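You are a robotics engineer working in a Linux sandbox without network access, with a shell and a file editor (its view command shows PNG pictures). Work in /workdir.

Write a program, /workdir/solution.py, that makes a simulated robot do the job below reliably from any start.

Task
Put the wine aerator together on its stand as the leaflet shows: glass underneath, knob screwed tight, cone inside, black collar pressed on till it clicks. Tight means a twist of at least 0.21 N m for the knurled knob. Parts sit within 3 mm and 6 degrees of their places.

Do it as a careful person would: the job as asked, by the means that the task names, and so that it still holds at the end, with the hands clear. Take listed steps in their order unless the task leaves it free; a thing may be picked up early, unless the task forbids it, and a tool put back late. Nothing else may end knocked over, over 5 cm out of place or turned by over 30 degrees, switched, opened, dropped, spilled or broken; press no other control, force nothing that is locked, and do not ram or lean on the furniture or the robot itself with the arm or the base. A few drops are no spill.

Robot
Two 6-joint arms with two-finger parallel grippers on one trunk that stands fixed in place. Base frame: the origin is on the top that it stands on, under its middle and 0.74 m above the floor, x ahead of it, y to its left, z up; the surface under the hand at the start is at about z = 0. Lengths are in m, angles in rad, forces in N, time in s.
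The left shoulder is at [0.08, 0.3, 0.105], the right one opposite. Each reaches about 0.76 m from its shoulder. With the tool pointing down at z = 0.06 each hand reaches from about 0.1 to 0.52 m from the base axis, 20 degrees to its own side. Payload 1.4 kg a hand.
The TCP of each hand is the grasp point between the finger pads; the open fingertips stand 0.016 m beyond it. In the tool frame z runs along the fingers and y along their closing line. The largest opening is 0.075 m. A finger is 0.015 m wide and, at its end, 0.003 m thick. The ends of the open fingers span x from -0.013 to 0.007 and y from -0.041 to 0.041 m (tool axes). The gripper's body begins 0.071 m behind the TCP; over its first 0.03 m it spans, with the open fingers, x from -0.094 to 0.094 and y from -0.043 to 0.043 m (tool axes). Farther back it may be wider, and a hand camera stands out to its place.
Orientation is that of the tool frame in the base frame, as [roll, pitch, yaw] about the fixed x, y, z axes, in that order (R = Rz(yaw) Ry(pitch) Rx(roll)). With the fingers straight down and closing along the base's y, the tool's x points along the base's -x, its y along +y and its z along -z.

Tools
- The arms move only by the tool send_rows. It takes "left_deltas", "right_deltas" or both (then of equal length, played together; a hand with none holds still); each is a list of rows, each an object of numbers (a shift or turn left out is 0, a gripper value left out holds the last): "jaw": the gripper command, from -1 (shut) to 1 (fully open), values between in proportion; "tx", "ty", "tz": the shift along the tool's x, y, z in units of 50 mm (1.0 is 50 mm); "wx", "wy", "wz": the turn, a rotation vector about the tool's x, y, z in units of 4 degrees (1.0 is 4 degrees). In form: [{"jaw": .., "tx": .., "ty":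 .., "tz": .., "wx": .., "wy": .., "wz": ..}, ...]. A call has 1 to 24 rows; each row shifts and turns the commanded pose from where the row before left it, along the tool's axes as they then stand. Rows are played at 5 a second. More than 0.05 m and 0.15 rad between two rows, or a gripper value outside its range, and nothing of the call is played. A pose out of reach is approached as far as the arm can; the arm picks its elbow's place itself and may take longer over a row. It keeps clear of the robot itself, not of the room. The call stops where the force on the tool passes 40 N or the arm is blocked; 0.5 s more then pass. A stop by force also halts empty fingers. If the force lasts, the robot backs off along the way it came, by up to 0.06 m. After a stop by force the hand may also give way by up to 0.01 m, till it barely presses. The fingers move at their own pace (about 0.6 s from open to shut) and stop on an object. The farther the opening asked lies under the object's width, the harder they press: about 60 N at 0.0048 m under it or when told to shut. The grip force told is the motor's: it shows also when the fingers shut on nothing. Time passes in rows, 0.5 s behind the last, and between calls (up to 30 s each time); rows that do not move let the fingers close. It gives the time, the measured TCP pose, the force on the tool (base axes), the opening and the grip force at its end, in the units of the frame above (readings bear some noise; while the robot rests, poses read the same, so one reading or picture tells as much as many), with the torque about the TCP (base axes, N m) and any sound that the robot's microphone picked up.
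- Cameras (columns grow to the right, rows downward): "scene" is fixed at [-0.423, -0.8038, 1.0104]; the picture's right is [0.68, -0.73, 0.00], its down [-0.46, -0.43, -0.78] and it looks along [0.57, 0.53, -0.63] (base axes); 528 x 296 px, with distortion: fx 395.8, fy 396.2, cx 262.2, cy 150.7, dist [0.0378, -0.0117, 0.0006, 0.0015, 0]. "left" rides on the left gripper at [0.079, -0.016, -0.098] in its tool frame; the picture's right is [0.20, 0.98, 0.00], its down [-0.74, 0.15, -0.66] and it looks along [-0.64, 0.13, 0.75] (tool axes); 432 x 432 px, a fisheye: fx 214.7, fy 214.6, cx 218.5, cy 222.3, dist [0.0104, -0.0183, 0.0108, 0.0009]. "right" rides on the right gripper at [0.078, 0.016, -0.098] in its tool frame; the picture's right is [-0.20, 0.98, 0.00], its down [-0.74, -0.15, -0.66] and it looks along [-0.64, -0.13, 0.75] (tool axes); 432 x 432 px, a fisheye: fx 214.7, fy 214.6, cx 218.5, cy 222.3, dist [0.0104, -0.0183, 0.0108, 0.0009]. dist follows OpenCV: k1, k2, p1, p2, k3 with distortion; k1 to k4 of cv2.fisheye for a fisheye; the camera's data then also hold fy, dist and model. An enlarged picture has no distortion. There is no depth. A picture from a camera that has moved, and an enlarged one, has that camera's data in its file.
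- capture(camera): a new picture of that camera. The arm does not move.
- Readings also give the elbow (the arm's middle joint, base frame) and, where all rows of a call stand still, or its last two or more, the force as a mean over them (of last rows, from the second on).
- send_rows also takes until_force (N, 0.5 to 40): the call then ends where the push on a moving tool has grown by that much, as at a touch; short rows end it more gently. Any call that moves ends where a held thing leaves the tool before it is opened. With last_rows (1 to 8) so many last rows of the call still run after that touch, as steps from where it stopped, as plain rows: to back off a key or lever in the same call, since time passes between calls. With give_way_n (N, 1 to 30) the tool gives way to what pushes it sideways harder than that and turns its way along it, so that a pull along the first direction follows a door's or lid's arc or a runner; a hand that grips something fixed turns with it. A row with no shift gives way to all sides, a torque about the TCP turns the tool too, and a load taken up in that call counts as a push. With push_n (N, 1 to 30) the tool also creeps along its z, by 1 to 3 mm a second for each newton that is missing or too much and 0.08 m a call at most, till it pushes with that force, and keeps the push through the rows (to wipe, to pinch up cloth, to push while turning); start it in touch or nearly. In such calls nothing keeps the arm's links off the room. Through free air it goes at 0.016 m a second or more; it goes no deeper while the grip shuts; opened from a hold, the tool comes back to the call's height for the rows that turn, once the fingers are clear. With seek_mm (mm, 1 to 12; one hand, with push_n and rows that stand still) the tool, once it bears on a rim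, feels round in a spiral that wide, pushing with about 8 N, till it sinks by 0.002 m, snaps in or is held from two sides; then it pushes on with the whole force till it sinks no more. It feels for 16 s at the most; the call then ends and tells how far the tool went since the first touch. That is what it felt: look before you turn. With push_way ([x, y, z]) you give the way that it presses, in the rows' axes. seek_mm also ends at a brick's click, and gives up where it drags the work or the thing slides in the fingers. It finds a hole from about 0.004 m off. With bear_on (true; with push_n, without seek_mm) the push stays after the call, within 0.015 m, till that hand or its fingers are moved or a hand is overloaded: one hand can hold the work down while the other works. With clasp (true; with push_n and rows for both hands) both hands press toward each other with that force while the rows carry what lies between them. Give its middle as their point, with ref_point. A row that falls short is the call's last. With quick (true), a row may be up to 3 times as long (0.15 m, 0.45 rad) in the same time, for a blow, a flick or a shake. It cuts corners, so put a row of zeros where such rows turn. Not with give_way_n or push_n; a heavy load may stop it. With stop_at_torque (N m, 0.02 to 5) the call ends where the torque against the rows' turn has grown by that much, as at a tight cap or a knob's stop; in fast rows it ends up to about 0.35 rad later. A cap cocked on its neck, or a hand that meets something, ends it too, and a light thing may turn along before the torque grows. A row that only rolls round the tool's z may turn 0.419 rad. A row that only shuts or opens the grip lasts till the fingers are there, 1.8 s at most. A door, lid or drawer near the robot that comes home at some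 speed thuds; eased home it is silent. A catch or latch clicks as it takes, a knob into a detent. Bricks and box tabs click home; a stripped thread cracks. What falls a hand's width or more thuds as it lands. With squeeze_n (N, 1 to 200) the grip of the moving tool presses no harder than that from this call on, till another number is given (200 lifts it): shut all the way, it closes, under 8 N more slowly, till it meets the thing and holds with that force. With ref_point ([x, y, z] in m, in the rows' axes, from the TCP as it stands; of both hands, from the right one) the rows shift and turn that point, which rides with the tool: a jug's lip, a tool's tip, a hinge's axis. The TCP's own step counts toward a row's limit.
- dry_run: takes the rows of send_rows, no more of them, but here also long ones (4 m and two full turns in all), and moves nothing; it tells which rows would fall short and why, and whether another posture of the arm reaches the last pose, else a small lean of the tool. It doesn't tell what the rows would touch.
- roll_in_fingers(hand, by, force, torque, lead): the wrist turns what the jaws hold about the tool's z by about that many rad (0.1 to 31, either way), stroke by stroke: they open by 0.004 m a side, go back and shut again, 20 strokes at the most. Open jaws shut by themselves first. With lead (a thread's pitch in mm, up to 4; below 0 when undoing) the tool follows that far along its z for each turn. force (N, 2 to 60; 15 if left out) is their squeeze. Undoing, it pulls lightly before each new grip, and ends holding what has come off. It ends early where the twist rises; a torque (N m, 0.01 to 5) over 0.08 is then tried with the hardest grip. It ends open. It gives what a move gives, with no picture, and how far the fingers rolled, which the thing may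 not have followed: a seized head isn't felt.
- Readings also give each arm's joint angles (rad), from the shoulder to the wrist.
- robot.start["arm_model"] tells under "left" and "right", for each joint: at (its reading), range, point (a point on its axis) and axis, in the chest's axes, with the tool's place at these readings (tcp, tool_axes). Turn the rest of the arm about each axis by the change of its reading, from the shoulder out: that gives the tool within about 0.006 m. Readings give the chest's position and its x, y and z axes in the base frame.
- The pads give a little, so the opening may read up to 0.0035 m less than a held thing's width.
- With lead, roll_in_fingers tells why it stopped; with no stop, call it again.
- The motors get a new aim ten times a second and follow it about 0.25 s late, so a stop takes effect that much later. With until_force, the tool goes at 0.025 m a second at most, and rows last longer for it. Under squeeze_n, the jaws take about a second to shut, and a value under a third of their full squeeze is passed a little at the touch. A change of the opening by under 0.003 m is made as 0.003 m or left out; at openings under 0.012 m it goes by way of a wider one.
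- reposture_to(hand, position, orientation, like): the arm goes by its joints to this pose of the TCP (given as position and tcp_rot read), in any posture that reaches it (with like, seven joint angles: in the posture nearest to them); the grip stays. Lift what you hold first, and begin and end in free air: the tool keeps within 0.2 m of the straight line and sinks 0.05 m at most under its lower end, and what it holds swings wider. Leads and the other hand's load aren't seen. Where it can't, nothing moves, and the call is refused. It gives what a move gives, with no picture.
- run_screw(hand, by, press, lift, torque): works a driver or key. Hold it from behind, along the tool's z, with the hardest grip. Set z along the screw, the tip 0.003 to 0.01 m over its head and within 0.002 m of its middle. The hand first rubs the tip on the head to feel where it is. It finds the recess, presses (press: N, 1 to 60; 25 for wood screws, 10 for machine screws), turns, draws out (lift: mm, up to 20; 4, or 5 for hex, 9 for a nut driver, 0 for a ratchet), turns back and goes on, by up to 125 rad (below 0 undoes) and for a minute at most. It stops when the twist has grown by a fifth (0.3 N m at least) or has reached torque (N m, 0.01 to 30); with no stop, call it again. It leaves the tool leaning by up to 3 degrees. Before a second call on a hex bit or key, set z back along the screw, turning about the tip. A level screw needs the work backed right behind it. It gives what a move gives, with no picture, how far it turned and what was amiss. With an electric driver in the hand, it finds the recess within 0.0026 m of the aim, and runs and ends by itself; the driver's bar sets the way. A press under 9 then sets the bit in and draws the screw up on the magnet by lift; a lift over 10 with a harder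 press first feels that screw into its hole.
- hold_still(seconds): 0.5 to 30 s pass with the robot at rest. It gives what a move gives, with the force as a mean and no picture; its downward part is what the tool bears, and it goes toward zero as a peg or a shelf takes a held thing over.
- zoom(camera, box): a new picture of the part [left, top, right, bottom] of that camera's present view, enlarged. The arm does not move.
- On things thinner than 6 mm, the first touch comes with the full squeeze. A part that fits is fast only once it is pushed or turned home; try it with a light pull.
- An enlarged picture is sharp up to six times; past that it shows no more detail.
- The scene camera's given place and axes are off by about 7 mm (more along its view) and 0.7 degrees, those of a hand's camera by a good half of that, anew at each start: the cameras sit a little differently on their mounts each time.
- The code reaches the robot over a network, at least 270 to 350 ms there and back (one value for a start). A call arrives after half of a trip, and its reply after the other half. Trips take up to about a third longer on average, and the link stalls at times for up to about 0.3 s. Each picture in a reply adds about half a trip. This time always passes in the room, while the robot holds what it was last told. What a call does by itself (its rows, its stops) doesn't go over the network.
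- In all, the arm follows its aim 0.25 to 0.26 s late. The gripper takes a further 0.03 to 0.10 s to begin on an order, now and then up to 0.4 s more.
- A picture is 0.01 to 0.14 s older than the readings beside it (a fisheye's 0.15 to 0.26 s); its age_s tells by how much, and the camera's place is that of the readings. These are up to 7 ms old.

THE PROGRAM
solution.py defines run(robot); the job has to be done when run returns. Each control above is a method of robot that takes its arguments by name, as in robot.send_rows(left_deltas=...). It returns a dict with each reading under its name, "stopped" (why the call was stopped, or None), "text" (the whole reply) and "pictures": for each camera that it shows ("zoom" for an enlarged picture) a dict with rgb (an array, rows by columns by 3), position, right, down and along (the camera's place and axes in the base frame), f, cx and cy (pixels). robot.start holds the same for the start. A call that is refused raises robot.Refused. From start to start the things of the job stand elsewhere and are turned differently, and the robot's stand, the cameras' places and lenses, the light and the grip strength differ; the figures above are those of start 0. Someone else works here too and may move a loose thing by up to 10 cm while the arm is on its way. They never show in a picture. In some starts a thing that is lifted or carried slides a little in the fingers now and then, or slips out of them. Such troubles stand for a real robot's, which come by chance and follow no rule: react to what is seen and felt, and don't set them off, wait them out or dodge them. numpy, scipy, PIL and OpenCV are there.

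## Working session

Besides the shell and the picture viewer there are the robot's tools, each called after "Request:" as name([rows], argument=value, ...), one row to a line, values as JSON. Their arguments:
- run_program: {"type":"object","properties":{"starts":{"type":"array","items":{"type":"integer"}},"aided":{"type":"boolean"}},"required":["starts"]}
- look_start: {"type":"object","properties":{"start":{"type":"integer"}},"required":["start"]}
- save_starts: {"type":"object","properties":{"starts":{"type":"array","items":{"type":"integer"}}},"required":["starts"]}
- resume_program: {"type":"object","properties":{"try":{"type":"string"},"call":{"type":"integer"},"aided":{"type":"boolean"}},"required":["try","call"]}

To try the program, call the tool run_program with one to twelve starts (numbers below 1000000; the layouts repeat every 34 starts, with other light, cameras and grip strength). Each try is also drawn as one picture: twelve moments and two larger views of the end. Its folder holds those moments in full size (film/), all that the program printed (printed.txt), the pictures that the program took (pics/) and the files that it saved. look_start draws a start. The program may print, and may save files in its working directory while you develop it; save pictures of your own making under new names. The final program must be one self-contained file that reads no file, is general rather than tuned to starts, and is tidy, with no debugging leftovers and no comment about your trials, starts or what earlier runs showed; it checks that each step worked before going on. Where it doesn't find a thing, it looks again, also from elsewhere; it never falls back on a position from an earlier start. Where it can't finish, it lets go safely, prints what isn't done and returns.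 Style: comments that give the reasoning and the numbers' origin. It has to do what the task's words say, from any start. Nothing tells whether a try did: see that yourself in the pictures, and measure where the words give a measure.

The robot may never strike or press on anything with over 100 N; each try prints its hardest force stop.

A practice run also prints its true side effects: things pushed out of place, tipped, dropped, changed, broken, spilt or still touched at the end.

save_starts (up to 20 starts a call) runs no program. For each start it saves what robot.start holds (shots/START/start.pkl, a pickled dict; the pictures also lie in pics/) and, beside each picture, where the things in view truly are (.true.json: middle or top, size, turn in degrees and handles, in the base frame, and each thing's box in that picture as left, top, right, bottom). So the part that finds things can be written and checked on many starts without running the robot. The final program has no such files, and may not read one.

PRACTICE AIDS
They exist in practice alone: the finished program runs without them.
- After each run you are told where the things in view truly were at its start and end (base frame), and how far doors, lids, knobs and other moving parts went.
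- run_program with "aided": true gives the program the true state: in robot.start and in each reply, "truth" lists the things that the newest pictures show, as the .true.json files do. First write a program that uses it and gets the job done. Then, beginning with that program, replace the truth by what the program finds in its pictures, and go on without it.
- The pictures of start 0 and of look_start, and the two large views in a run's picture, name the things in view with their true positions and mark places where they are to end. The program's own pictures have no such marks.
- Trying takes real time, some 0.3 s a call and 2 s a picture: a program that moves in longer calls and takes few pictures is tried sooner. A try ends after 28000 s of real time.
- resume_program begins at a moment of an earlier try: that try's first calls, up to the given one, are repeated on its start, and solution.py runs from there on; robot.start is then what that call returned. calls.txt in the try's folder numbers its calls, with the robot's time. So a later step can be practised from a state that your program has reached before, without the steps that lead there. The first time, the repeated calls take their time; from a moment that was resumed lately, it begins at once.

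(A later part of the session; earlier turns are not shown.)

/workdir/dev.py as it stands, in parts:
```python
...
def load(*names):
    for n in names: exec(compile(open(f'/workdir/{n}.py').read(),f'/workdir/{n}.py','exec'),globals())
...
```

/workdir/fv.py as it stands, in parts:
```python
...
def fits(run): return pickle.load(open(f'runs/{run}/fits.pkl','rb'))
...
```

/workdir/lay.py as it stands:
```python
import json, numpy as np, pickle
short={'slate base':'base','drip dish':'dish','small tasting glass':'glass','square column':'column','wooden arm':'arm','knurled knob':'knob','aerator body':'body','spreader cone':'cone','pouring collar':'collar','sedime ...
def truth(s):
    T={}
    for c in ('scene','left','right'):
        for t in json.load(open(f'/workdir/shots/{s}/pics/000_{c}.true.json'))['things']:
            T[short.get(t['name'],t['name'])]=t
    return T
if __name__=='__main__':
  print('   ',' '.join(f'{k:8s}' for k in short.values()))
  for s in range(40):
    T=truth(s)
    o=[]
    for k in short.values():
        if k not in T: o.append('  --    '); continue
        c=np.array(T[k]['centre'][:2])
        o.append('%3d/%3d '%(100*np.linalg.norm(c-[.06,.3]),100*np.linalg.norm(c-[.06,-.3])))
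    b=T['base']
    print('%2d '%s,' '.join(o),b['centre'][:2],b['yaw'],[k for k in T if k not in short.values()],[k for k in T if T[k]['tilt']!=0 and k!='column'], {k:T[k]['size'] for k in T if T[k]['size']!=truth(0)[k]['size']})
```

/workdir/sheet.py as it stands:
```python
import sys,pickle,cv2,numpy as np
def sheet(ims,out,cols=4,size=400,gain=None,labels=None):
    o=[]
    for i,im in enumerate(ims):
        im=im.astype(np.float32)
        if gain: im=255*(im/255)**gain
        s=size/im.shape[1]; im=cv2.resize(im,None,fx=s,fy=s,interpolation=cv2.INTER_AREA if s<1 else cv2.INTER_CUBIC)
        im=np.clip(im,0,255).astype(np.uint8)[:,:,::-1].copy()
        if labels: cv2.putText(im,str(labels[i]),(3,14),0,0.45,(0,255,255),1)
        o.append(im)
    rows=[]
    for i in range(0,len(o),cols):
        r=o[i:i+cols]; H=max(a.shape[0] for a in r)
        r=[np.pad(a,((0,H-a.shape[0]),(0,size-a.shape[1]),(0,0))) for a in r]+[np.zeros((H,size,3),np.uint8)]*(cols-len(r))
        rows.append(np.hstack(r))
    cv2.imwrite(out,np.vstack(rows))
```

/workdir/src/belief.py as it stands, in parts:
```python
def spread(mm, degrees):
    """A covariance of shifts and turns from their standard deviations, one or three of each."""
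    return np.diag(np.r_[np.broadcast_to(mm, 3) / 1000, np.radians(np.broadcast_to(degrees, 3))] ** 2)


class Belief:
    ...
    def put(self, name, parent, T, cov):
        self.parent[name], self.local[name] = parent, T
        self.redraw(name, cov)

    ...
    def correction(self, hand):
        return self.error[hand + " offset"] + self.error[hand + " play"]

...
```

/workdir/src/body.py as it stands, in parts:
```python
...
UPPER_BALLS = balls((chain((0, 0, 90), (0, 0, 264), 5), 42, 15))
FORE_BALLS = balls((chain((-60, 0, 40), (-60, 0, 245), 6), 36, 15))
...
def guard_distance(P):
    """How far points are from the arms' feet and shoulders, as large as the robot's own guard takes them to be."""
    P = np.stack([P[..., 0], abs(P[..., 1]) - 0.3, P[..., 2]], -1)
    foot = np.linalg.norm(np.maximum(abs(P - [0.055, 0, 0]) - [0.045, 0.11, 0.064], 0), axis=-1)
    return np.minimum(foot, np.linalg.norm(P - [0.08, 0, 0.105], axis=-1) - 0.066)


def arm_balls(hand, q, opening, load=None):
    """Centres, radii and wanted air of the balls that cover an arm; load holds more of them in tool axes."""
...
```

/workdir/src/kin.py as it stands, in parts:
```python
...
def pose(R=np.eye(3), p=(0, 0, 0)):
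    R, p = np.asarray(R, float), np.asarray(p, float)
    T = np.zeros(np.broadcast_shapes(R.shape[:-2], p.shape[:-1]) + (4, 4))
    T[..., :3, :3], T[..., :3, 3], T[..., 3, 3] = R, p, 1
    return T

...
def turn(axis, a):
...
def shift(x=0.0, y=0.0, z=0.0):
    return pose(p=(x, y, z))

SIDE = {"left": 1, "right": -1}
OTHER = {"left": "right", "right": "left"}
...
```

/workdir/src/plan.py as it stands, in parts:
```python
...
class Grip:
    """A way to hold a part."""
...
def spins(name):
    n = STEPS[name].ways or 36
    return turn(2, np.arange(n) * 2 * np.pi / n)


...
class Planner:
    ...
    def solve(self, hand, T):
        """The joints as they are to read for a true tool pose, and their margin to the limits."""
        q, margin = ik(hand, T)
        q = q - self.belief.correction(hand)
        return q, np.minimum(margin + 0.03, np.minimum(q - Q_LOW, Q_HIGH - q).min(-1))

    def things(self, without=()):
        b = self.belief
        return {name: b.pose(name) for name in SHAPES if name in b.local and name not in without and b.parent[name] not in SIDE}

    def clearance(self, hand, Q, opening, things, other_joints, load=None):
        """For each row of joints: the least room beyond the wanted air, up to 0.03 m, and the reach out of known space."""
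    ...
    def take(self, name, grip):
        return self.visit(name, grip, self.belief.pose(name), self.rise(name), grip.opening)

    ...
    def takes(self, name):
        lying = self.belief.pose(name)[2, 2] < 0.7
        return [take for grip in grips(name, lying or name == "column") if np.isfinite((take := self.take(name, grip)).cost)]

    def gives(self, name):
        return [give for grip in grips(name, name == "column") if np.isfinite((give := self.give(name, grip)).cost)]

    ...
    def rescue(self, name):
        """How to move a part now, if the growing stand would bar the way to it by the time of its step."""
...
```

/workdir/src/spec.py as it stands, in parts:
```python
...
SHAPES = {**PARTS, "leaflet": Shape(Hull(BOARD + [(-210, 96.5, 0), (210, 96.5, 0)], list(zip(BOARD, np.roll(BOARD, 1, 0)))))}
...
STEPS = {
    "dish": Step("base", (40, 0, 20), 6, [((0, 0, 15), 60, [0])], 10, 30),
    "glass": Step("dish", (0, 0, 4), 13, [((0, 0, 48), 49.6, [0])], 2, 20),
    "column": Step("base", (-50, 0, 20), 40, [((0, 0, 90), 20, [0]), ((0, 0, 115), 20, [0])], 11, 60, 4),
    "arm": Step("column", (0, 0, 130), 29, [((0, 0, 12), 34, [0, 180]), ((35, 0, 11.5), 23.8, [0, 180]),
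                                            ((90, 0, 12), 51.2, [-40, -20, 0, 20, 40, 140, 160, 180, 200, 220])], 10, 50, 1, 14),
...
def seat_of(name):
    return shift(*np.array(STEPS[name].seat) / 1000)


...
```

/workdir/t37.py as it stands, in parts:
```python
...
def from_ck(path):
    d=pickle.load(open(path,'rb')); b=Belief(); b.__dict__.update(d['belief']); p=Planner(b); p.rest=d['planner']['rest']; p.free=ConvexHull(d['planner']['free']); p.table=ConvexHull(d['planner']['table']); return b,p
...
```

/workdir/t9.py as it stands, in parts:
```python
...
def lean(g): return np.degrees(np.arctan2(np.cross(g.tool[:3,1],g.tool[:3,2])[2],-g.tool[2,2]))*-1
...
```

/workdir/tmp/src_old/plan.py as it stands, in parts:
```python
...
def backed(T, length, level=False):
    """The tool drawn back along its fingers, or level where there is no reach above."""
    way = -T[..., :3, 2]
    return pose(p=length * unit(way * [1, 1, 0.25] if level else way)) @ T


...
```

```bash
cd /workdir && export OMP_NUM_THREADS=1 OPENBLAS_NUM_THREADS=1; ulimit -v 2500000; sed -n 100,112p runs/043_start106/calls.txt; ls runs/043_start106/film; timeout 200 python fv.py c3 043_start106 64 p66 69 70 p70 p72; python - <<'E'
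from dev import *
F=pickle.load(open('runs/043_start106/fits.pkl','rb'))
for i in (63,64,66,69,70,72):
    f=F[i]; print(i,f['call'],{k:(f['truth'][k]['centre'],f['truth'][k]['tilt']) for k in ('glass','dish','base')}, f['hands']['left'][0][:3,3].round(4), f['hands']['left'][0][:3,2].round(2),f['hands']['left'][1])
E
```

```text
100 167.8 s zoom
101 171.6 s send_rows
102 171.9 s zoom
103 174.4 s send_rows
104 179.2 s send_rows
105 179.6 s zoom
106 185.8 s send_rows
107 187.0 s send_rows
108 187.4 s zoom
109 188.4 s zoom
110 194.8 s send_rows
111 195.1 s zoom
112 195.8 s zoom
00_0s.png
01_59s.png
02_119s.png
03_196s.png
04_285s.png
05_455s.png
06_704s.png
07_874s.png
08_1075s.png
09_1327s.png
10_1731s.png
11_1913s.png
63 102 {'glass': ([0.364, 0.045, 0.037], 0), 'dish': ([0.237, -0.037, 0.029], 0), 'base': ([0.199, -0.025, 0.03], 0)} [0.365  0.049  0.0498] [ 0.34 -0.33 -0.88] 0.0678
64 105 {'glass': ([0.361, 0.048, 0.063], 1), 'dish': ([0.237, -0.037, 0.029], 0), 'base': ([0.199, -0.025, 0.03], 0)} [0.3625 0.0509 0.0761] [ 0.33 -0.32 -0.89] 0.0493
66 108 {'glass': ([0.277, -0.038, 0.077], 21), 'dish': ([0.234, -0.039, 0.038], 20), 'base': ([0.199, -0.025, 0.03], 0)} [ 0.2661 -0.0312  0.1138] [ 0.38 -0.38 -0.84] 0.0502
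69 109 {'glass': ([0.277, -0.038, 0.077], 21), 'dish': ([0.234, -0.039, 0.038], 20), 'base': ([0.199, -0.025, 0.03], 0)} [ 0.2661 -0.0312  0.1138] [ 0.38 -0.38 -0.84] 0.0502
70 111 {'glass': ([0.214, -0.04, 0.088], 5), 'dish': ([0.177, -0.027, 0.048], 131), 'base': ([0.199, -0.025, 0.03], 0)} [ 0.2173 -0.0372  0.1256] [-0.01 -0.17 -0.99] 0.0502
72 113 {'glass': ([0.214, -0.04, 0.088], 5), 'dish': ([0.177, -0.027, 0.048], 131), 'base': ([0.199, -0.025, 0.03], 0)} [ 0.217  -0.0368  0.1247] [-0.01 -0.17 -0.99] 0.0502
```

View /workdir/tmp/a.png

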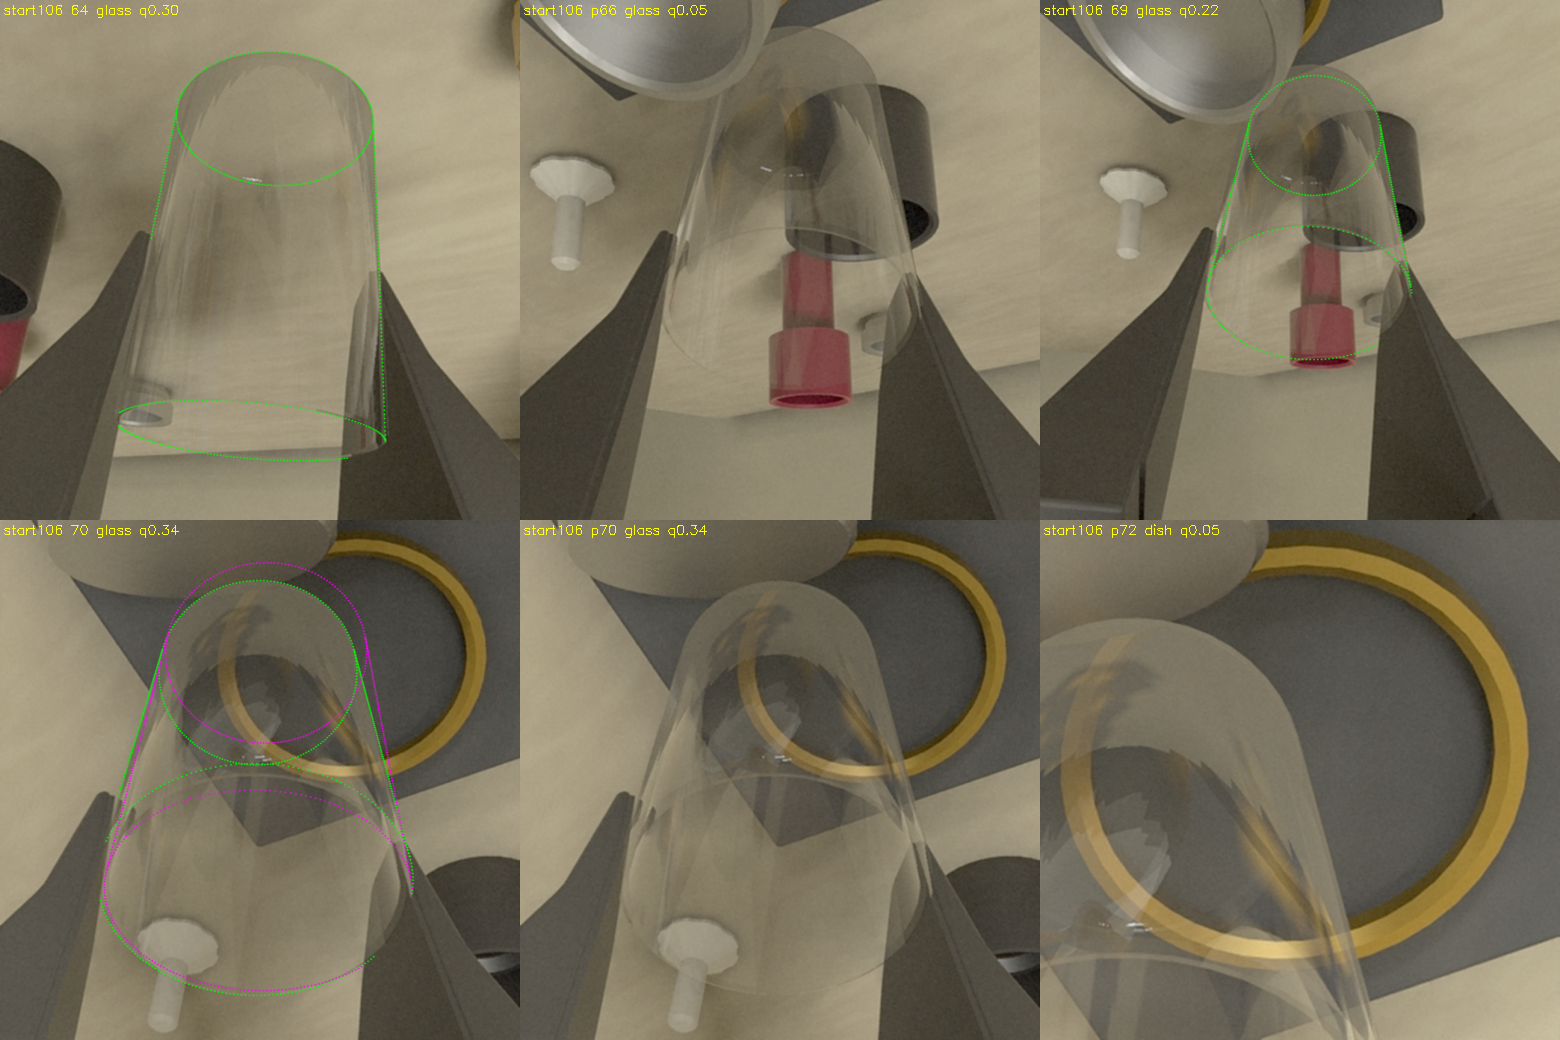

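```bash
cd /workdir && awk 'NR>=150 && NR<=200' runs/043_start106/log.txt | cut -c1-170; echo; grep -v "^      fit" runs/043_start111/log.txt | grep -v "sighted\|line up\|stroke\| step\| down " | cut -c1-170 | head -120
```

```text
139  222s cpu  44 scan scene ['dish']
      fit92@159 scene dish q=0.07 m=0.2 n=213 move [ 0.7  2.6 -1.  -0.  -0.   0. ] vs truth [-283.  410.  -41.]
159  222s cpu  45 sighted scene dish [-0.106  0.38 ] [(0.06, 'dish')]
      fit93@160 scene dish q=0.05 m=0.6 n=189 move [ 1.8 -5.5 -0.7  0.  -0.  -0. ] vs truth [-268. -566.  -40.]
160  222s cpu  45 sighted scene dish [-0.093 -0.587] [(0.04, 'dish')]
      fit94@161 scene dish q=0.05 m=0.0 n=178 move [ 0.4  0.7  0.6  0.   0.  -0. ] vs truth [-322.  351.  -39.]
161  222s cpu  45 sighted scene dish [-0.146  0.323] [(0.03, 'dish')]
161  222s cpu  45 scan right ['dish']
      fit95@162 right base q=0.34 m=0.3 n=142 move [-2.5 -0.1  0.1  0.   0.2 -0. ] vs truth [-1.  2.  1.]
      fit96@162 right body q=0.27 m=0.1 n=112 move [ 0.3 -0.4 -0.8 -0.   0.2 -0.1] vs truth [ 2.  3. -2.]
      fit97@162 right collar q=0.23 m=0.1 n=132 move [ 0.3  0.5 -0.4  0.   0.   0. ] vs truth [1. 1. 2.]
      fit98@170 right dish q=0.04 m=0.1 n=368 move [-0.8  0.3  1.2 -0.  -0.1  0. ] vs truth [ 627. -267.  -38.]
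170  222s cpu  46 sighted right dish [ 0.805 -0.294] [(0.04, 'dish')]
      fit99@171 right dish q=0.04 m=0.3 n=388 move [ 2.6 -0.9  1.5  0.  -0.2  0. ] vs truth [ 621. -207.  -38.]
171  222s cpu  47 sighted right dish [ 0.796 -0.233] [(0.03, 'dish')]
      fit100@172 right dish q=0.04 m=0.3 n=358 move [ 6.5  1.  -0.7 -0.   0.1 -0. ] vs truth [630. -29. -40.]
172  222s cpu  47 sighted right dish [ 0.8   -0.058] [(0.04, 'dish')]
      fit101@173 scene dish q=0.08 m=0.0 n=141 move [-0.2  0.1  0.6 -0.  -0.1  0. ] vs truth [ 61.  -8. -19.]
      fit102@174 left dish q=0.25 m=10.8 n=828 move [-1.   0.5 -9.8  0.1 -0.1  0. ] vs truth [ 60.  -8. -29.]
174  222s cpu  47 FOUND dish base [ 60.  -8. -28.] tilt 0/131
      fit103@179 left glass q=0.43 m=4.2 n=373 move [-3.2 -0.7  0.6 -0.1  2.  -0.1] vs truth [-2.  5. -3.]
      fit104@184 left glass q=0.46 m=2.1 n=392 move [-1.3  1.2 -1.8  0.8 -0.2 -0.1] vs truth [-2.  7. -3.]
184  276s cpu  49 plan glass 1.0 left False
      fit105@188 left glass q=0.32 m=1.1 n=370 move [ 1.7 -1.3 -0.4 -0.2  0.4 -0. ] vs truth [ 1.  4. -1.]
      fit106@190 left glass q=0.32 m=0.6 n=423 move [ 0.1 -0.8 -0.1 -0.2  0.2 -0. ] vs truth [ 1.  4. -1.]
      fit107@192 left glass q=0.31 m=0.7 n=438 move [-0.4  0.3 -0.1  0.3  0.4 -0. ] vs truth [ 1.  5. -0.]
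      fit108@195 left glass q=0.26 m=1.6 n=367 move [-0.6  0.4 -0.4 -0.4 -1.4 -0. ] vs truth [ 0.  4. -0.]
      fit109@195 left glass q=0.26 m=0.2 n=367 move [-0.5  0.4 -0.8 -0.5 -0.8  0. ] vs truth [ 1.  4. -1.]
      fit110@198 left glass q=0.21 m=1.2 n=385 move [-0.4  0.5 -0.2  0.9  1.1  0. ] vs truth [ 3. -1.  4.]
      fit111@198 left glass q=0.22 m=0.2 n=385 move [-0.4  0.5 -0.3  1.1  1.2  0. ] vs truth [ 3. -1.  4.]
      fit112@199 left base q=0.31 m=1.0 n=813 move [ 1.2 -2.7  2.  -0.5 -0.2  0.3] vs truth [ 3. -1.  3.]
      fit113@200 left dish q=0.20 m=5.9 n=654 move [-0.   0.8 -1.8 -0.  -0.1  0.1] vs truth [ 61.  -7. -30.]
      fit114@200 left dish q=0.09 m=4.6 n=654 move [-3.4  6.4  2.7 -0.6  0.3  1.9] vs truth [ 58.  -2. -26.]
      fit115@201 scene base q=0.33 m=0.7 n=667 move [ 0.7 -0.5 -1.7  0.  -0.2 -0.2] vs truth [ 4. -1. -6.]
      fit116@202 right base q=0.31 m=0.7 n=251 move [ 2.4  0.3 -1.3  0.1  0.  -0.3] vs truth [ 5.  1. -2.]
      fit117@204 left dish q=0.18 m=1.4 n=496 move [-0.5 -0.7 -0.3 -0.   0.2 -0.1] vs truth [ 61.  -9. -30.]
      fit118@204 left glass q=0.32 m=1.2 n=255 move [-0.1  0.2  0.7 -0.5 -0.6  0. ] vs truth [3. 1. 2.]
      fit119@205 scene dish q=0.26 m=0.0 n=26 move [-0.1  0.1  0.1 -0.  -0.  -0. ] vs truth [ 60.  -8. -25.]
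      fit120@206 right dish q=0.02 m=0.0 n=32 move [-0.  -0.1  0.   0.  -0.   0. ] vs truth [ 61.  -9. -28.]
206  321s cpu  52 line up glass [-2.2  0.2 -1.4] [ 0.4  0.5 -0.1]
      fit121@208 left dish q=0.17 m=0.6 n=515 move [ 0.3 -0.   0.   0.   0.2  0. ] vs truth [ 62.  -8. -30.]
      fit122@208 left glass q=0.25 m=0.2 n=265 move [-0.3  0.3  0.3 -0.1 -0.2  0. ] vs truth [3. 2. 2.]
      fit123@210 right dish q=0.08 m=0.0 n=25 move [ 0.1  0.1 -0.1 -0.   0.  -0. ] vs truth [ 62.  -9. -29.]
210  327s cpu  53 line up glass [-0.8  0.1 -0.1] [ 0.2  0.2 -0. ]
      fit124@212 left dish q=0.19 m=0.1 n=515 move [ 0.1 -0.2 -0.  -0.   0.1  0. ] vs truth [ 62.  -8. -30.]
      fit125@212 left glass q=0.34 m=1.1 n=265 move [-0.1  0.2  0.5 -0.5 -0.6  0. ] vs truth [2. 2. 2.]
212  332s cpu  53 line up glass [-0.7  0.1  0.7] [-0.   0.3 -0.1]
      fit126@214 left dish q=0.17 m=0.2 n=447 move [ 0.7  0.3 -0.2 -0.   0.1  0.2] vs truth [ 62.  -8. -30.]
      fit127@214 left glass q=0.29 m=0.2 n=233 move [-0.2  0.2  0.1 -0.  -0.2 -0. ] vs truth [3. 2. 2.]
214  337s cpu  53 down glass 7.0 0 [ 2.  -1.9  9.9] [-0.5 -0.4  0.1]
      fit128@216 left dish q=0.16 m=0.0 n=450 move [-0.1 -0.  -0.2 -0.   0.1  0. ] vs truth [ 61.  -8. -30.]

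  2    0s cpu   1 scan scene ['base', 'dish', 'glass', 'column', 'arm', 'knob', 'body', 'cone', 'collar', 'sieve', 'leaflet']
 40    0s cpu  14 FOUND base None [3. 2. 1.] tilt 0/0
 40    0s cpu  14 FOUND dish None [ 3.  2. -1.] tilt 0/0
 40    0s cpu  14 FOUND glass None [ 4.  0. -0.] tilt 0/0
 40    0s cpu  14 FOUND column None [3. 1. 0.] tilt 90/90
 40    0s cpu  14 FOUND arm None [ 3. -0.  0.] tilt 0/0
 40    0s cpu  14 FOUND knob None [2. 2. 0.] tilt 0/0
 40    0s cpu  14 FOUND body None [ 5.  1. -0.] tilt 0/0
 40    0s cpu  14 FOUND cone None [ 6.  3. -1.] tilt 0/0
 40    0s cpu  14 FOUND collar None [3. 2. 0.] tilt 0/0
 40    0s cpu  14 FOUND sieve None [ 4.  3. -0.] tilt 0/0
 40    0s cpu  14 FOUND leaflet None [ 5.  2. -1.] tilt 0/0
 40    0s cpu  20 plan dish 1.1 right False
 72  106s cpu  27 seated? dish [ 0.3  0.2 -0.2] [-0.1  0.1 -0. ]
 72  106s cpu  27 plan glass 3.3 left False
   MOVED 76 glass [0.136, -0.226, 0.037] -> [0.186, -0.277, 0.037] 168.0 169.0 tilt 0
Trouble: the glass is not where it was
 80  128s cpu  28 scan scene ['glass']
 88  128s cpu  29 scan left ['glass']
100  154s cpu  31 scan scene ['glass']
119  154s cpu  33 scan left ['glass']
132  154s cpu  35 FOUND glass None [ 1. -7. -0.] tilt 0/0
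132  154s cpu  35 plan glass 2.2 left False
172  261s cpu  42 seated? glass [ 0.6 -0.7  0. ] [ 0.2 -0.8  0. ]
172  261s cpu  43 plan column 10.0 left True
193  316s cpu  45 plan column 6.4 left False
232  413s cpu  51 seated? column [-0.   0.  -0.4] [-0.1 -0.1 -1. ]
232  413s cpu  54 plan arm 7.2 right True
256  488s cpu  57 plan arm 5.3 right False
   TEXT 269 stopped in row 11 (right hand): the held thing left the tool; the commanded pose is now the measured one
Trouble: the right arm stopped: stopped in row 11 (right hand): the held thing left the tool; the commanded pose is now the measured one
271  531s cpu  58 scan scene ['arm']
276  531s cpu  58 scan left ['arm']
280  531s cpu  59 scan right ['arm']
285  531s cpu  60 FOUND arm None [ 1. -5.  0.] tilt 0/0
285  531s cpu  62 plan arm 5.6 right False
   TEXT 296 stopped in row 6 (right hand): the held thing left the tool; the commanded pose is now the measured one
Trouble: the right arm stopped: stopped in row 6 (right hand): the held thing left the tool; the commanded pose is now the measured one
296  565s cpu  63 scan scene ['arm']
301  565s cpu  63 scan left ['arm']
305  565s cpu  63 scan right ['arm']
312  565s cpu  64 FOUND arm None [ 0. -5.  0.] tilt 0/0
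312  565s cpu  66 plan arm 5.9 right False
346  648s cpu  70 seated? arm [-0.2  0.  -0.7] [-0.2  1.7  0.2]
346  648s cpu  71 plan knob 1.1 right False
374  710s cpu  75 seated? knob [-0.3  0.1 -0.3] [ 0.1 -0.1  0. ]
Trouble: no way is found to bring the body to its place
604 1340s cpu  92 scan scene ['body']
609 1340s cpu  92 scan left ['body']
616 1340s cpu  93 FOUND body None [-8. -5.  0.] tilt 0/0
Trouble: no way is found to bring the body to its place
616 1340s cpu  93 scan scene ['body']
621 1340s cpu  94 scan left ['body']
628 1340s cpu  94 FOUND body None [-8. -5.  0.] tilt 0/0
Trouble: no way is found to bring the body to its place
628 1340s cpu  95 scan scene ['body']
633 1340s cpu  95 scan left ['body']
640 1340s cpu  95 FOUND body None [-8. -5.  0.] tilt 0/0
Trouble: no way is found to bring the body to its place
640 1340s cpu  96 scan scene ['body']
645 1340s cpu  96 scan left ['body']
652 1340s cpu  96 FOUND body None [-8. -5.  0.] tilt 0/0
Trouble: no way is found to bring the body to its place
652 1340s cpu  97 scan scene ['body']
657 1340s cpu  97 scan left ['body']
664 1340s cpu  97 FOUND body None [-8. -5. -0.] tilt 0/0
Trouble: no way is found to bring the body to its place
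664 1340s cpu  98 scan scene ['body']
669 1340s cpu  98 scan left ['body']
676 1340s cpu  99 FOUND body None [-8. -5. -0.] tilt 0/0
Trouble: no way is found to bring the body to its place
676 1340s cpu  99 scan scene ['body']
681 1340s cpu  99 scan left ['body']
688 1340s cpu 100 FOUND body None [-8. -5. -0.] tilt 0/0
Not done: body, cone, collar, sieve.
695 1404s cpu 100 DONE 5 ['body 269.6mm 0deg', 'cone 241.9mm 0deg', 'collar 364.6mm 0deg', 'sieve 355.6mm 0deg']
```

```bash
cd /workdir && export OMP_NUM_THREADS=1 OPENBLAS_NUM_THREADS=1; ulimit -v 2500000; cat t37.py | head -40; ls runs/043_start111/ck*; cat dev.py | head -60; cat t9.py
```

```text
from t9 import *
def from_ck(path):
    d=pickle.load(open(path,'rb')); b=Belief(); b.__dict__.update(d['belief']); p=Planner(b); p.rest=d['planner']['rest']; p.free=ConvexHull(d['planner']['free']); p.table=ConvexHull(d['planner']['table']); return b,p
if __name__=='__main__':
  b,p=from_ck('runs/040_start13/ck_98.pkl'); name='dish'; T=b.pose(name); print(T[:3,3],{h:np.degrees(b.correction(h)).round(1) for h in SIDE})
  for g in grips(name):
    tool=T@spins(name)@g.tool; Q,m=p.solve(g.hand,tool)
    ok=m>.0
    if not ok.any(): continue
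    r,o=p.clearance(g.hand,Q,g.opening,p.things(),p.rest[OTHER[g.hand]]); r[~ok]=-1; i=r.argmax()
    P,radii,air=arm_balls(g.hand,Q[i]+b.correction(g.hand),g.opening); own=len(UPPER_BALLS)+len(FORE_BALLS)
    gd=(guard_distance(P)-radii-air)[own:]; md=(Balls(MAST_BALLS[:12,:3],MAST_BALLS[:12,3]+.004).distance(P)-radii-air)
    print(g.hand,round(lean(g)),'n',ok.sum(),'room %.1f margin %.2f over %.2f'%(1000*r[i],m[i],o[i]),'guard %.1f (%d) mast %.1f (%d)'%(1000*gd.min(),gd.argmin(),1000*md.min(),md.argmin()-own),'take',p.take(name,g).cost)
runs/043_start111/ck_132.pkl
runs/043_start111/ck_172.pkl
runs/043_start111/ck_193.pkl
runs/043_start111/ck_232.pkl
runs/043_start111/ck_256.pkl
runs/043_start111/ck_271.pkl
runs/043_start111/ck_285.pkl
runs/043_start111/ck_296.pkl
runs/043_start111/ck_312.pkl
runs/043_start111/ck_346.pkl
runs/043_start111/ck_374.pkl
runs/043_start111/ck_40.pkl
runs/043_start111/ck_604.pkl
runs/043_start111/ck_616.pkl
runs/043_start111/ck_628.pkl
runs/043_start111/ck_640.pkl
runs/043_start111/ck_652.pkl
runs/043_start111/ck_664.pkl
runs/043_start111/ck_676.pkl
runs/043_start111/ck_72.pkl
runs/043_start111/ck_80.pkl
import sys,pickle,os
from sheet import sheet
def load(*names):
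    for n in names: exec(compile(open(f'/workdir/{n}.py').read(),f'/workdir/{n}.py','exec'),globals())
load('src/kin','src/cam','exp/util')
def rect(v,T,xr,yr,ppm=5,grid=10,gamma=0.7):
    """picture of the plane z=0 of frame T, x right, y up, in mm"""
    xs=np.arange(xr[0],xr[1],1/ppm); ys=np.arange(yr[1],yr[0],-1/ppm)
    X,Y=np.meshgrid(xs,ys); u=v.project(apply(T,np.stack([X,Y,0*X],-1).reshape(-1,3)/1000)).reshape(X.shape+(2,)).astype(np.float32)
    im=cv2.remap(v.rgb,u[...,0],u[...,1],cv2.INTER_CUBIC); im=(255*(im/255)**gamma).astype(np.uint8); o=im.copy()
    for x in range(int(np.ceil(xr[0]/grid))*grid,int(xr[1]),grid):
        c=int(round((x-xr[0])*ppm)); o[:,c]=(0,255,255); cv2.putText(im,str(x),(c+2,12),0,0.4,(0,0,255),1); cv2.putText(o,str(x),(c+2,12),0,0.4,(0,0,255),1)
    for y in range(int(np.ceil(yr[0]/grid+1e-6))*grid,int(yr[1]),grid):
        c=int(round((yr[1]-y)*ppm)); o[c]=(0,255,255); cv2.putText(im,str(y),(0,c-2),0,0.4,(0,0,255),1); cv2.putText(o,str(y),(0,c-2),0,0.4,(0,0,255),1)
    return cv2.addWeighted(im,0.7,o,0.3,0)
load('src/shape','src/parts','src/body','src/spec','src/fit','src/belief','src/plan','src/rig','src/spot','src/find','src/job')
def truth_pose(t,name):
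    s=SHAPES[name]; R=turn(2,np.radians(t['yaw']))
    if name=='column' and t['tilt']>45: R=R@turn(1,-np.pi/2)
    return pose(p=t['centre'])@R@pose(p=-s.middle)
def overlay(v,items,k=2,gamma=0.7,others=()):
    im=cv2.resize((255*(v.rgb/255)**gamma).astype(np.uint8),None,fx=k,fy=k,interpolation=cv2.INTER_CUBIC)
    for i,(s,T) in enumerate(items):
        E=outline(v,s,T,others,3.0); u=(v.project(apply(T,E[:,:3]))+0.5)*k-0.5
        for p in u: cv2.circle(im,(int(p[0]*16),int(p[1]*16)),12,[(0,255,0),(255,0,255),(0,255,255),(255,128,0)][i%4],-1,cv2.LINE_AA,4)
    return im
def cam_cov(v,T,pos=0.004,ang=0.05):
    # uncertainty of a thing's pose that follows from the camera's
    d=T[:3,3]-v.T[:3,3]; A=np.eye(6); A[:3,3:]=-np.cross(np.eye(3),d)
    return A@np.diag([pos**2]*3+[ang**2]*3)@A.T
from dev import *
import lay,time,sys
def world(s,jiggle=None):
    T=lay.truth(s)
    for k in (s+34,s-34):
        if 0<=k<40: T={**lay.truth(k),**T}
    r=pickle.load(open(f'shots/{s}/start.pkl','rb'))
    b=Belief()
    for h in SIDE: b.joints[h]=read_joints(r,h)
    for n,t in T.items(): b.put(n,None,truth_pose(t,n),spread(0,0))
    if s==13: b.put('sieve',None,shift(.40,-.35),spread(0,0))
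    if s==25: b.put('body',None,shift(.35,-.32),spread(0,0))
    return b
def lean(g): return np.degrees(np.arctan2(np.cross(g.tool[:3,1],g.tool[:3,2])[2],-g.tool[2,2]))*-1
def simulate(s,verbose=False):
    b=world(s); op={'left':.075,'right':.075}; p=Planner(b); o=[]; t0=time.time(); p.map_room()
    def go(h,q,name=None,tag=''):
        load=None if name is None else balls((apply(b.local[name],SHAPES[name].skin),3,4))
        if p.path(h,b.joints[h],q,op[h],load) is None: o.append('NOPATH'+tag)
        b.joints[h]=q
    for h in SIDE: p.choose_rest(h)
    o.append('rest '+' '.join('%d(%d)'%(np.degrees(p.rest[h][0]).round(),np.degrees(np.arccos(unit(apply(inv(fk(h,p.rest[h])@MOUNT[h]),b.pose('base')[:3,3]+.15*UP))[2]))) for h in SIDE))
    def room(h):
        if abs(b.joints[OTHER[h]]-p.rest[OTHER[h]]).max()>.1: go(OTHER[h],p.rest[OTHER[h]],tag='rest')
    def do(name,plan):
            st=STEPS[name]
            take,spot,give=plan.take,plan.spot,plan.give; g=take.grip; h=g.hand; room(h); op[h]=g.opening
            T=b.pose(name)@take.spin@g.tool; go(h,p.solve(h,moved_by(T,take.way))[0],tag='take')
            b.joints[h]=p.solve(h,moved_by(T,.03*UP))[0]; op[h]=g.width; b.put(name,h,inv(g.tool),spread(0,0))
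            G=(b.pose(st.on)@seat_of(name) if spot is None else spot); T=G@give.spin@g.tool
            go(h,p.solve(h,moved_by(T,UP*(st.depth/1000+HOVER if spot is None else .03)))[0],name,'give')
            b.put(name,None,G,spread(0,0)); b.joints[h]=p.solve(h,moved_by(T,give.way))[0]; op[h]=g.parting
            o.append('%s%s%+d%s %.1f'%('' if spot is None else '^' if name=='column' and G[2,2]>.5 else '~',h[0],round(lean(g)),'' if name!='arm' else 'bmr'[int(round(g.width*1000))!=34 and 1+(g.width>.04)],plan.cost))
    for name in list(STEPS)[3:]:
        plan=p.rescue(name)
        if plan: o.append('RESCUE '+name); do(name,plan)
    for name,st in STEPS.items():
        for k in range(3):
            plan=p.plan(name)
            if plan is None: o.append('FAIL '+name); break
            do(name,plan)
            if plan.spot is None: break
        b.put(name,st.on,seat_of(name),spread(0,0))
        if name=='knob':
            v=p.strokes()
            if v is None: o.append('NOSTROKE')
            else:
                h=v.grip.hand; room(h); o.append('(%s%+d %d %.1f)'%(h[0],lean(v.grip),2*np.degrees(v.half),v.cost)); op[h]=v.grip.opening
                go(h,p.solve(h,moved_by(b.pose(name)@v.spin@v.grip.tool,v.way))[0],tag='knob')
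    for h in SIDE: room(h)
    print('%2d'%s,' | '.join(o),'%.0fs'%(time.time()-t0),flush=True)
if __name__=='__main__':
  for s in [int(a) for a in sys.argv[1:]] or range(34): simulate(s)
```

View /workdir/runs/043_start111/film/11_1404s.png

```text
The path /workdir/runs/043_start111/film/11_1404s.png does not exist. Please provide a valid path.
```

```bash
cd /workdir && export OMP_NUM_THREADS=1 OPENBLAS_NUM_THREADS=1; ulimit -v 2500000; ls runs/043_start111/film; cat > t44.py <<'E'
from t37 import *
b,p=from_ck('runs/043_start111/ck_40.pkl')
print({n:b.pose(n)[:2,3].round(3) for n in SHAPES})
later=copy.copy(p); later.belief=copy.deepcopy(b)
for other in itertools.takewhile('body'.__ne__,STEPS): later.belief.put(other,STEPS[other].on,seat_of(other),spread(0,0))
for pl in (p,later): print([(t.grip.hand[0],round(lean(t.grip)),round(t.cost,1)) for t in pl.takes('body')])
print('gives',[(t.grip.hand[0],round(lean(t.grip)),round(t.cost,1)) for t in later.gives('body')])
print(p.rescue('body'))
for ck in (604,616):
  b,p=from_ck(f'runs/043_start111/ck_{ck}.pkl')
  if 'body' in b.local:
    print({n:b.pose(n)[:2,3].round(3) for n in SHAPES})
    for p.caution in (1,.6,.25):
      print([(t.grip.hand[0],round(lean(t.grip)),round(t.cost,1)) for t in p.takes('body')])
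      print('gives',[(t.grip.hand[0],round(lean(t.grip)),round(t.cost,1)) for t in p.gives('body')])
E
timeout 300 python t44.py; timeout 100 python t9.py 9
```

```text
00_0s.png
01_50s.png
02_101s.png
03_204s.png
04_328s.png
05_514s.png
06_669s.png
07_826s.png
08_1021s.png
09_1341s.png
10_1366s.png
11_1406s.png
{'base': array([ 0.326, -0.257]), 'dish': array([ 0.462, -0.22 ]), 'glass': array([ 0.14 , -0.226]), 'column': array([0.261, 0.144]), 'arm': array([0.127, 0.062]), 'knob': array([0.462, 0.039]), 'body': array([ 0.146, -0.376]), 'cone': array([ 0.195, -0.605]), 'collar': array([ 0.339, -0.077]), 'sieve': array([ 0.353, -0.43 ]), 'leaflet': array([ 0.659, -0.026])}
[('r', -5, np.float64(1.9))]
[('r', -5, np.float64(1.9))]
gives [('r', -55, np.float64(3.9)), ('r', -42, np.float64(3.9)), ('r', 28, np.float64(1.0)), ('r', 36, np.float64(1.2)), ('r', 43, np.float64(1.7)), ('r', 48, np.float64(2.0)), ('r', 53, np.float64(2.3)), ('l', 60, np.float64(0.8)), ('r', 60, np.float64(2.6))]
None
 9 rest 15(30) -30(63) | r+10 1.1 | l+43 2.0 | ~l+88 10.5 | r+53 7.0 | ~r+20b 7.3 | r+28r 5.3 | r+28 1.0 | (r+27 100 3.2) | ~r-5 6.8 | l+60 1.4 | r+36 1.8 | r+36 1.4 | r+36 1.6 19s
```

View /workdir/runs/043_start111/film.png

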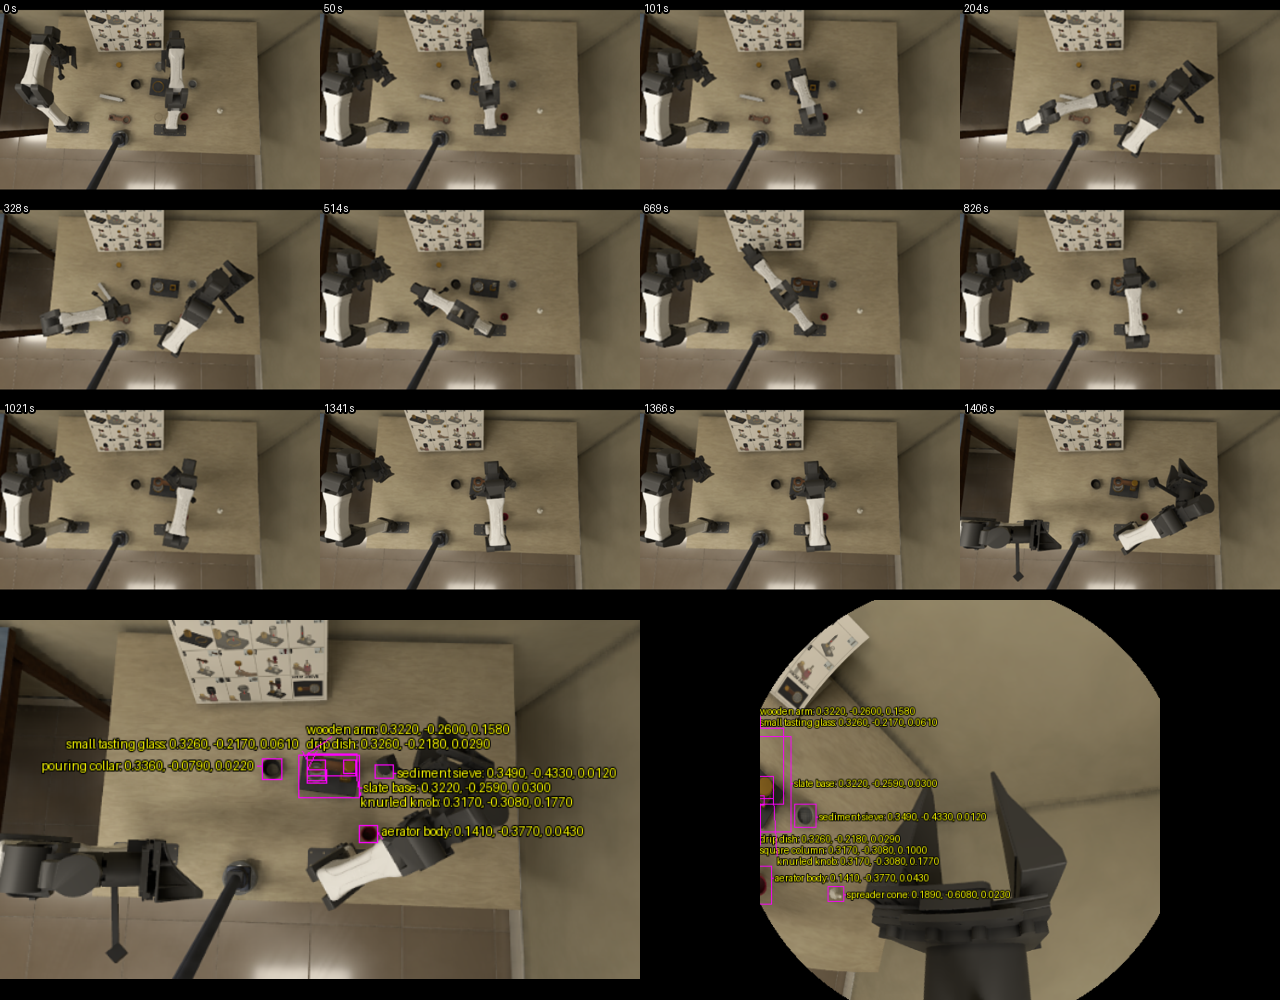

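```bash
cd /workdir && export OMP_NUM_THREADS=1 OPENBLAS_NUM_THREADS=1; ulimit -v 2500000; cat > t44.py <<'E'
from t37 import *
import sys
b,p=from_ck('runs/043_start111/ck_374.pkl'); name='body'
print({h:np.degrees(b.correction(h)).round(1) for h in SIDE}, b.pose(name)[:3,3])
for x,y in ((.141,-.377),(.133,-.382)):
  b.put(name,None,shift(x,y),spread(0,0)); T=b.pose(name); step=STEPS[name]; bite,width,_=step.bites[0]
  for L in (-42,-30,-24,-18,-12,-5,2,10,15,20):
    tl=shift(*np.array(bite)/1000)@turn(1,np.pi-np.radians(L))@shift(z=-step.pad/1000)
    g=Grip('right',tl,width/1000,0,np.array(bite)/1000,0,0)
    tool=T@spins(name)@g.tool; Q,m=p.solve(g.hand,tool)
    ok=m>.05
    if not ok.any(): print(L,'no reach',m.max().round(2)); continue
    r,o=p.clearance(g.hand,Q,g.opening,p.things(),p.rest[OTHER[g.hand]]); r[~ok]=-1; i=r.argmax()
    P,radii,air=arm_balls(g.hand,Q[i]+b.correction(g.hand),g.opening); own=len(UPPER_BALLS)+len(FORE_BALLS)
    gd=(guard_distance(P)-radii-air)[own:]
    print(L,'n',ok.sum(),'room %.1f margin %.2f over %.2f'%(1000*r[i],m[i],o[i]),'guard %.1f (%d)'%(1000*gd.min(),gd.argmin()),Q[i].round(2),'take',[round(p.take(name,g).cost,1) for p.caution in (.25,.6,1)])
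E
timeout 300 python t44.py
```

```text
{'left': array([ 0.4,  0.7, -0.3,  0.9, -0. ,  3.7]), 'right': array([-0.9, -0. ,  0.5,  1.5,  0.1, -1.2])} [ 0.1339 -0.3793  0.0001]
-42 n 31 room 5.1 margin 0.07 over 0.00 guard 5.5 (22) [-0.81  0.29  2.08  1.47 -0.03  0.06] take [inf, inf, inf]
-30 n 30 room 5.2 margin 0.15 over 0.00 guard 6.2 (22) [-0.8   0.09  2.16  1.38 -0.03  0.07] take [inf, inf, inf]
-24 n 31 room 4.5 margin 0.20 over 0.00 guard 4.5 (22) [-0.89 -0.02  2.2   1.34 -0.06  0.15] take [np.float64(2.4), np.float64(2.5), np.float64(2.5)]
-18 n 33 room 4.4 margin 0.24 over 0.00 guard 4.9 (24) [-0.88 -0.13  2.24  1.3  -0.05  0.17] take [np.float64(2.0), np.float64(2.0), np.float64(2.0)]
-12 n 31 room 3.1 margin 0.27 over 0.00 guard 3.1 (24) [-0.93 -0.25  2.29  1.26 -0.06  0.29] take [np.float64(1.4), np.float64(1.4), np.float64(1.5)]
-5 n 29 room 2.9 margin 0.31 over 0.00 guard 2.9 (24) [-0.9  -0.37  2.34  1.22 -0.03  0.32] take [np.float64(1.2), np.float64(1.3), np.float64(1.3)]
2 n 27 room 2.1 margin 0.34 over 0.00 guard 2.1 (24) [-0.9  -0.51  2.39  1.2   0.01  0.5 ] take [np.float64(0.9), np.float64(1.2), np.float64(1.3)]
10 n 24 room -3.2 margin 0.37 over 0.01 guard -3.2 (60) [-0.81 -0.65  2.44  1.17  0.09  0.58] take [np.float64(1.2), inf, inf]
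15 n 23 room -8.7 margin 0.35 over 0.02 guard -8.7 (33) [-0.73 -0.72  2.46  1.18  0.19  0.83] take [inf, inf, inf]
20 n 21 room -13.3 margin 0.35 over 0.04 guard -13.3 (34) [-0.62 -0.78  2.48  1.19  0.28  0.92] take [inf, inf, inf]
-42 n 30 room -0.1 margin 0.07 over 0.00 guard 0.4 (22) [-0.75  0.28  2.09  1.46  0.04 -0.02] take [inf, inf, inf]
-30 n 30 room -1.8 margin 0.15 over 0.00 guard -1.8 (22) [-0.84  0.08  2.16  1.38 -0.01  0.03] take [inf, inf, inf]
-24 n 31 room -2.6 margin 0.22 over 0.00 guard -0.3 (12) [-0.41 -0.1   2.28  1.32  0.17 -0.37] take [inf, inf, inf]
-18 n 33 room -2.9 margin 0.25 over 0.00 guard -2.9 (12) [-0.44 -0.21  2.31  1.29  0.13 -0.41] take [inf, inf, inf]
-12 n 31 room -2.9 margin 0.27 over 0.01 guard -2.9 (28) [-1.27 -0.36  2.37  1.26 -0.13  0.65] take [inf, inf, inf]
-5 n 29 room -3.3 margin 0.30 over 0.00 guard -3.3 (23) [-1.13 -0.43  2.38  1.24 -0.05  0.62] take [inf, inf, inf]
2 n 27 room -3.3 margin 0.32 over 0.00 guard -3.3 (23) [-1.05 -0.55  2.41  1.22  0.02  0.7 ] take [inf, inf, inf]
10 n 24 room -3.3 margin 0.35 over 0.00 guard -3.3 (22) [-0.9  -0.66  2.44  1.19  0.1   0.67] take [inf, inf, inf]
15 n 23 room -5.8 margin 0.36 over 0.01 guard -5.8 (60) [-0.82 -0.74  2.47  1.18  0.17  0.74] take [inf, inf, inf]
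20 n 21 room -10.9 margin 0.36 over 0.03 guard -10.9 (60) [-0.71 -0.8   2.49  1.18  0.26  0.83] take [inf, inf, inf]
```

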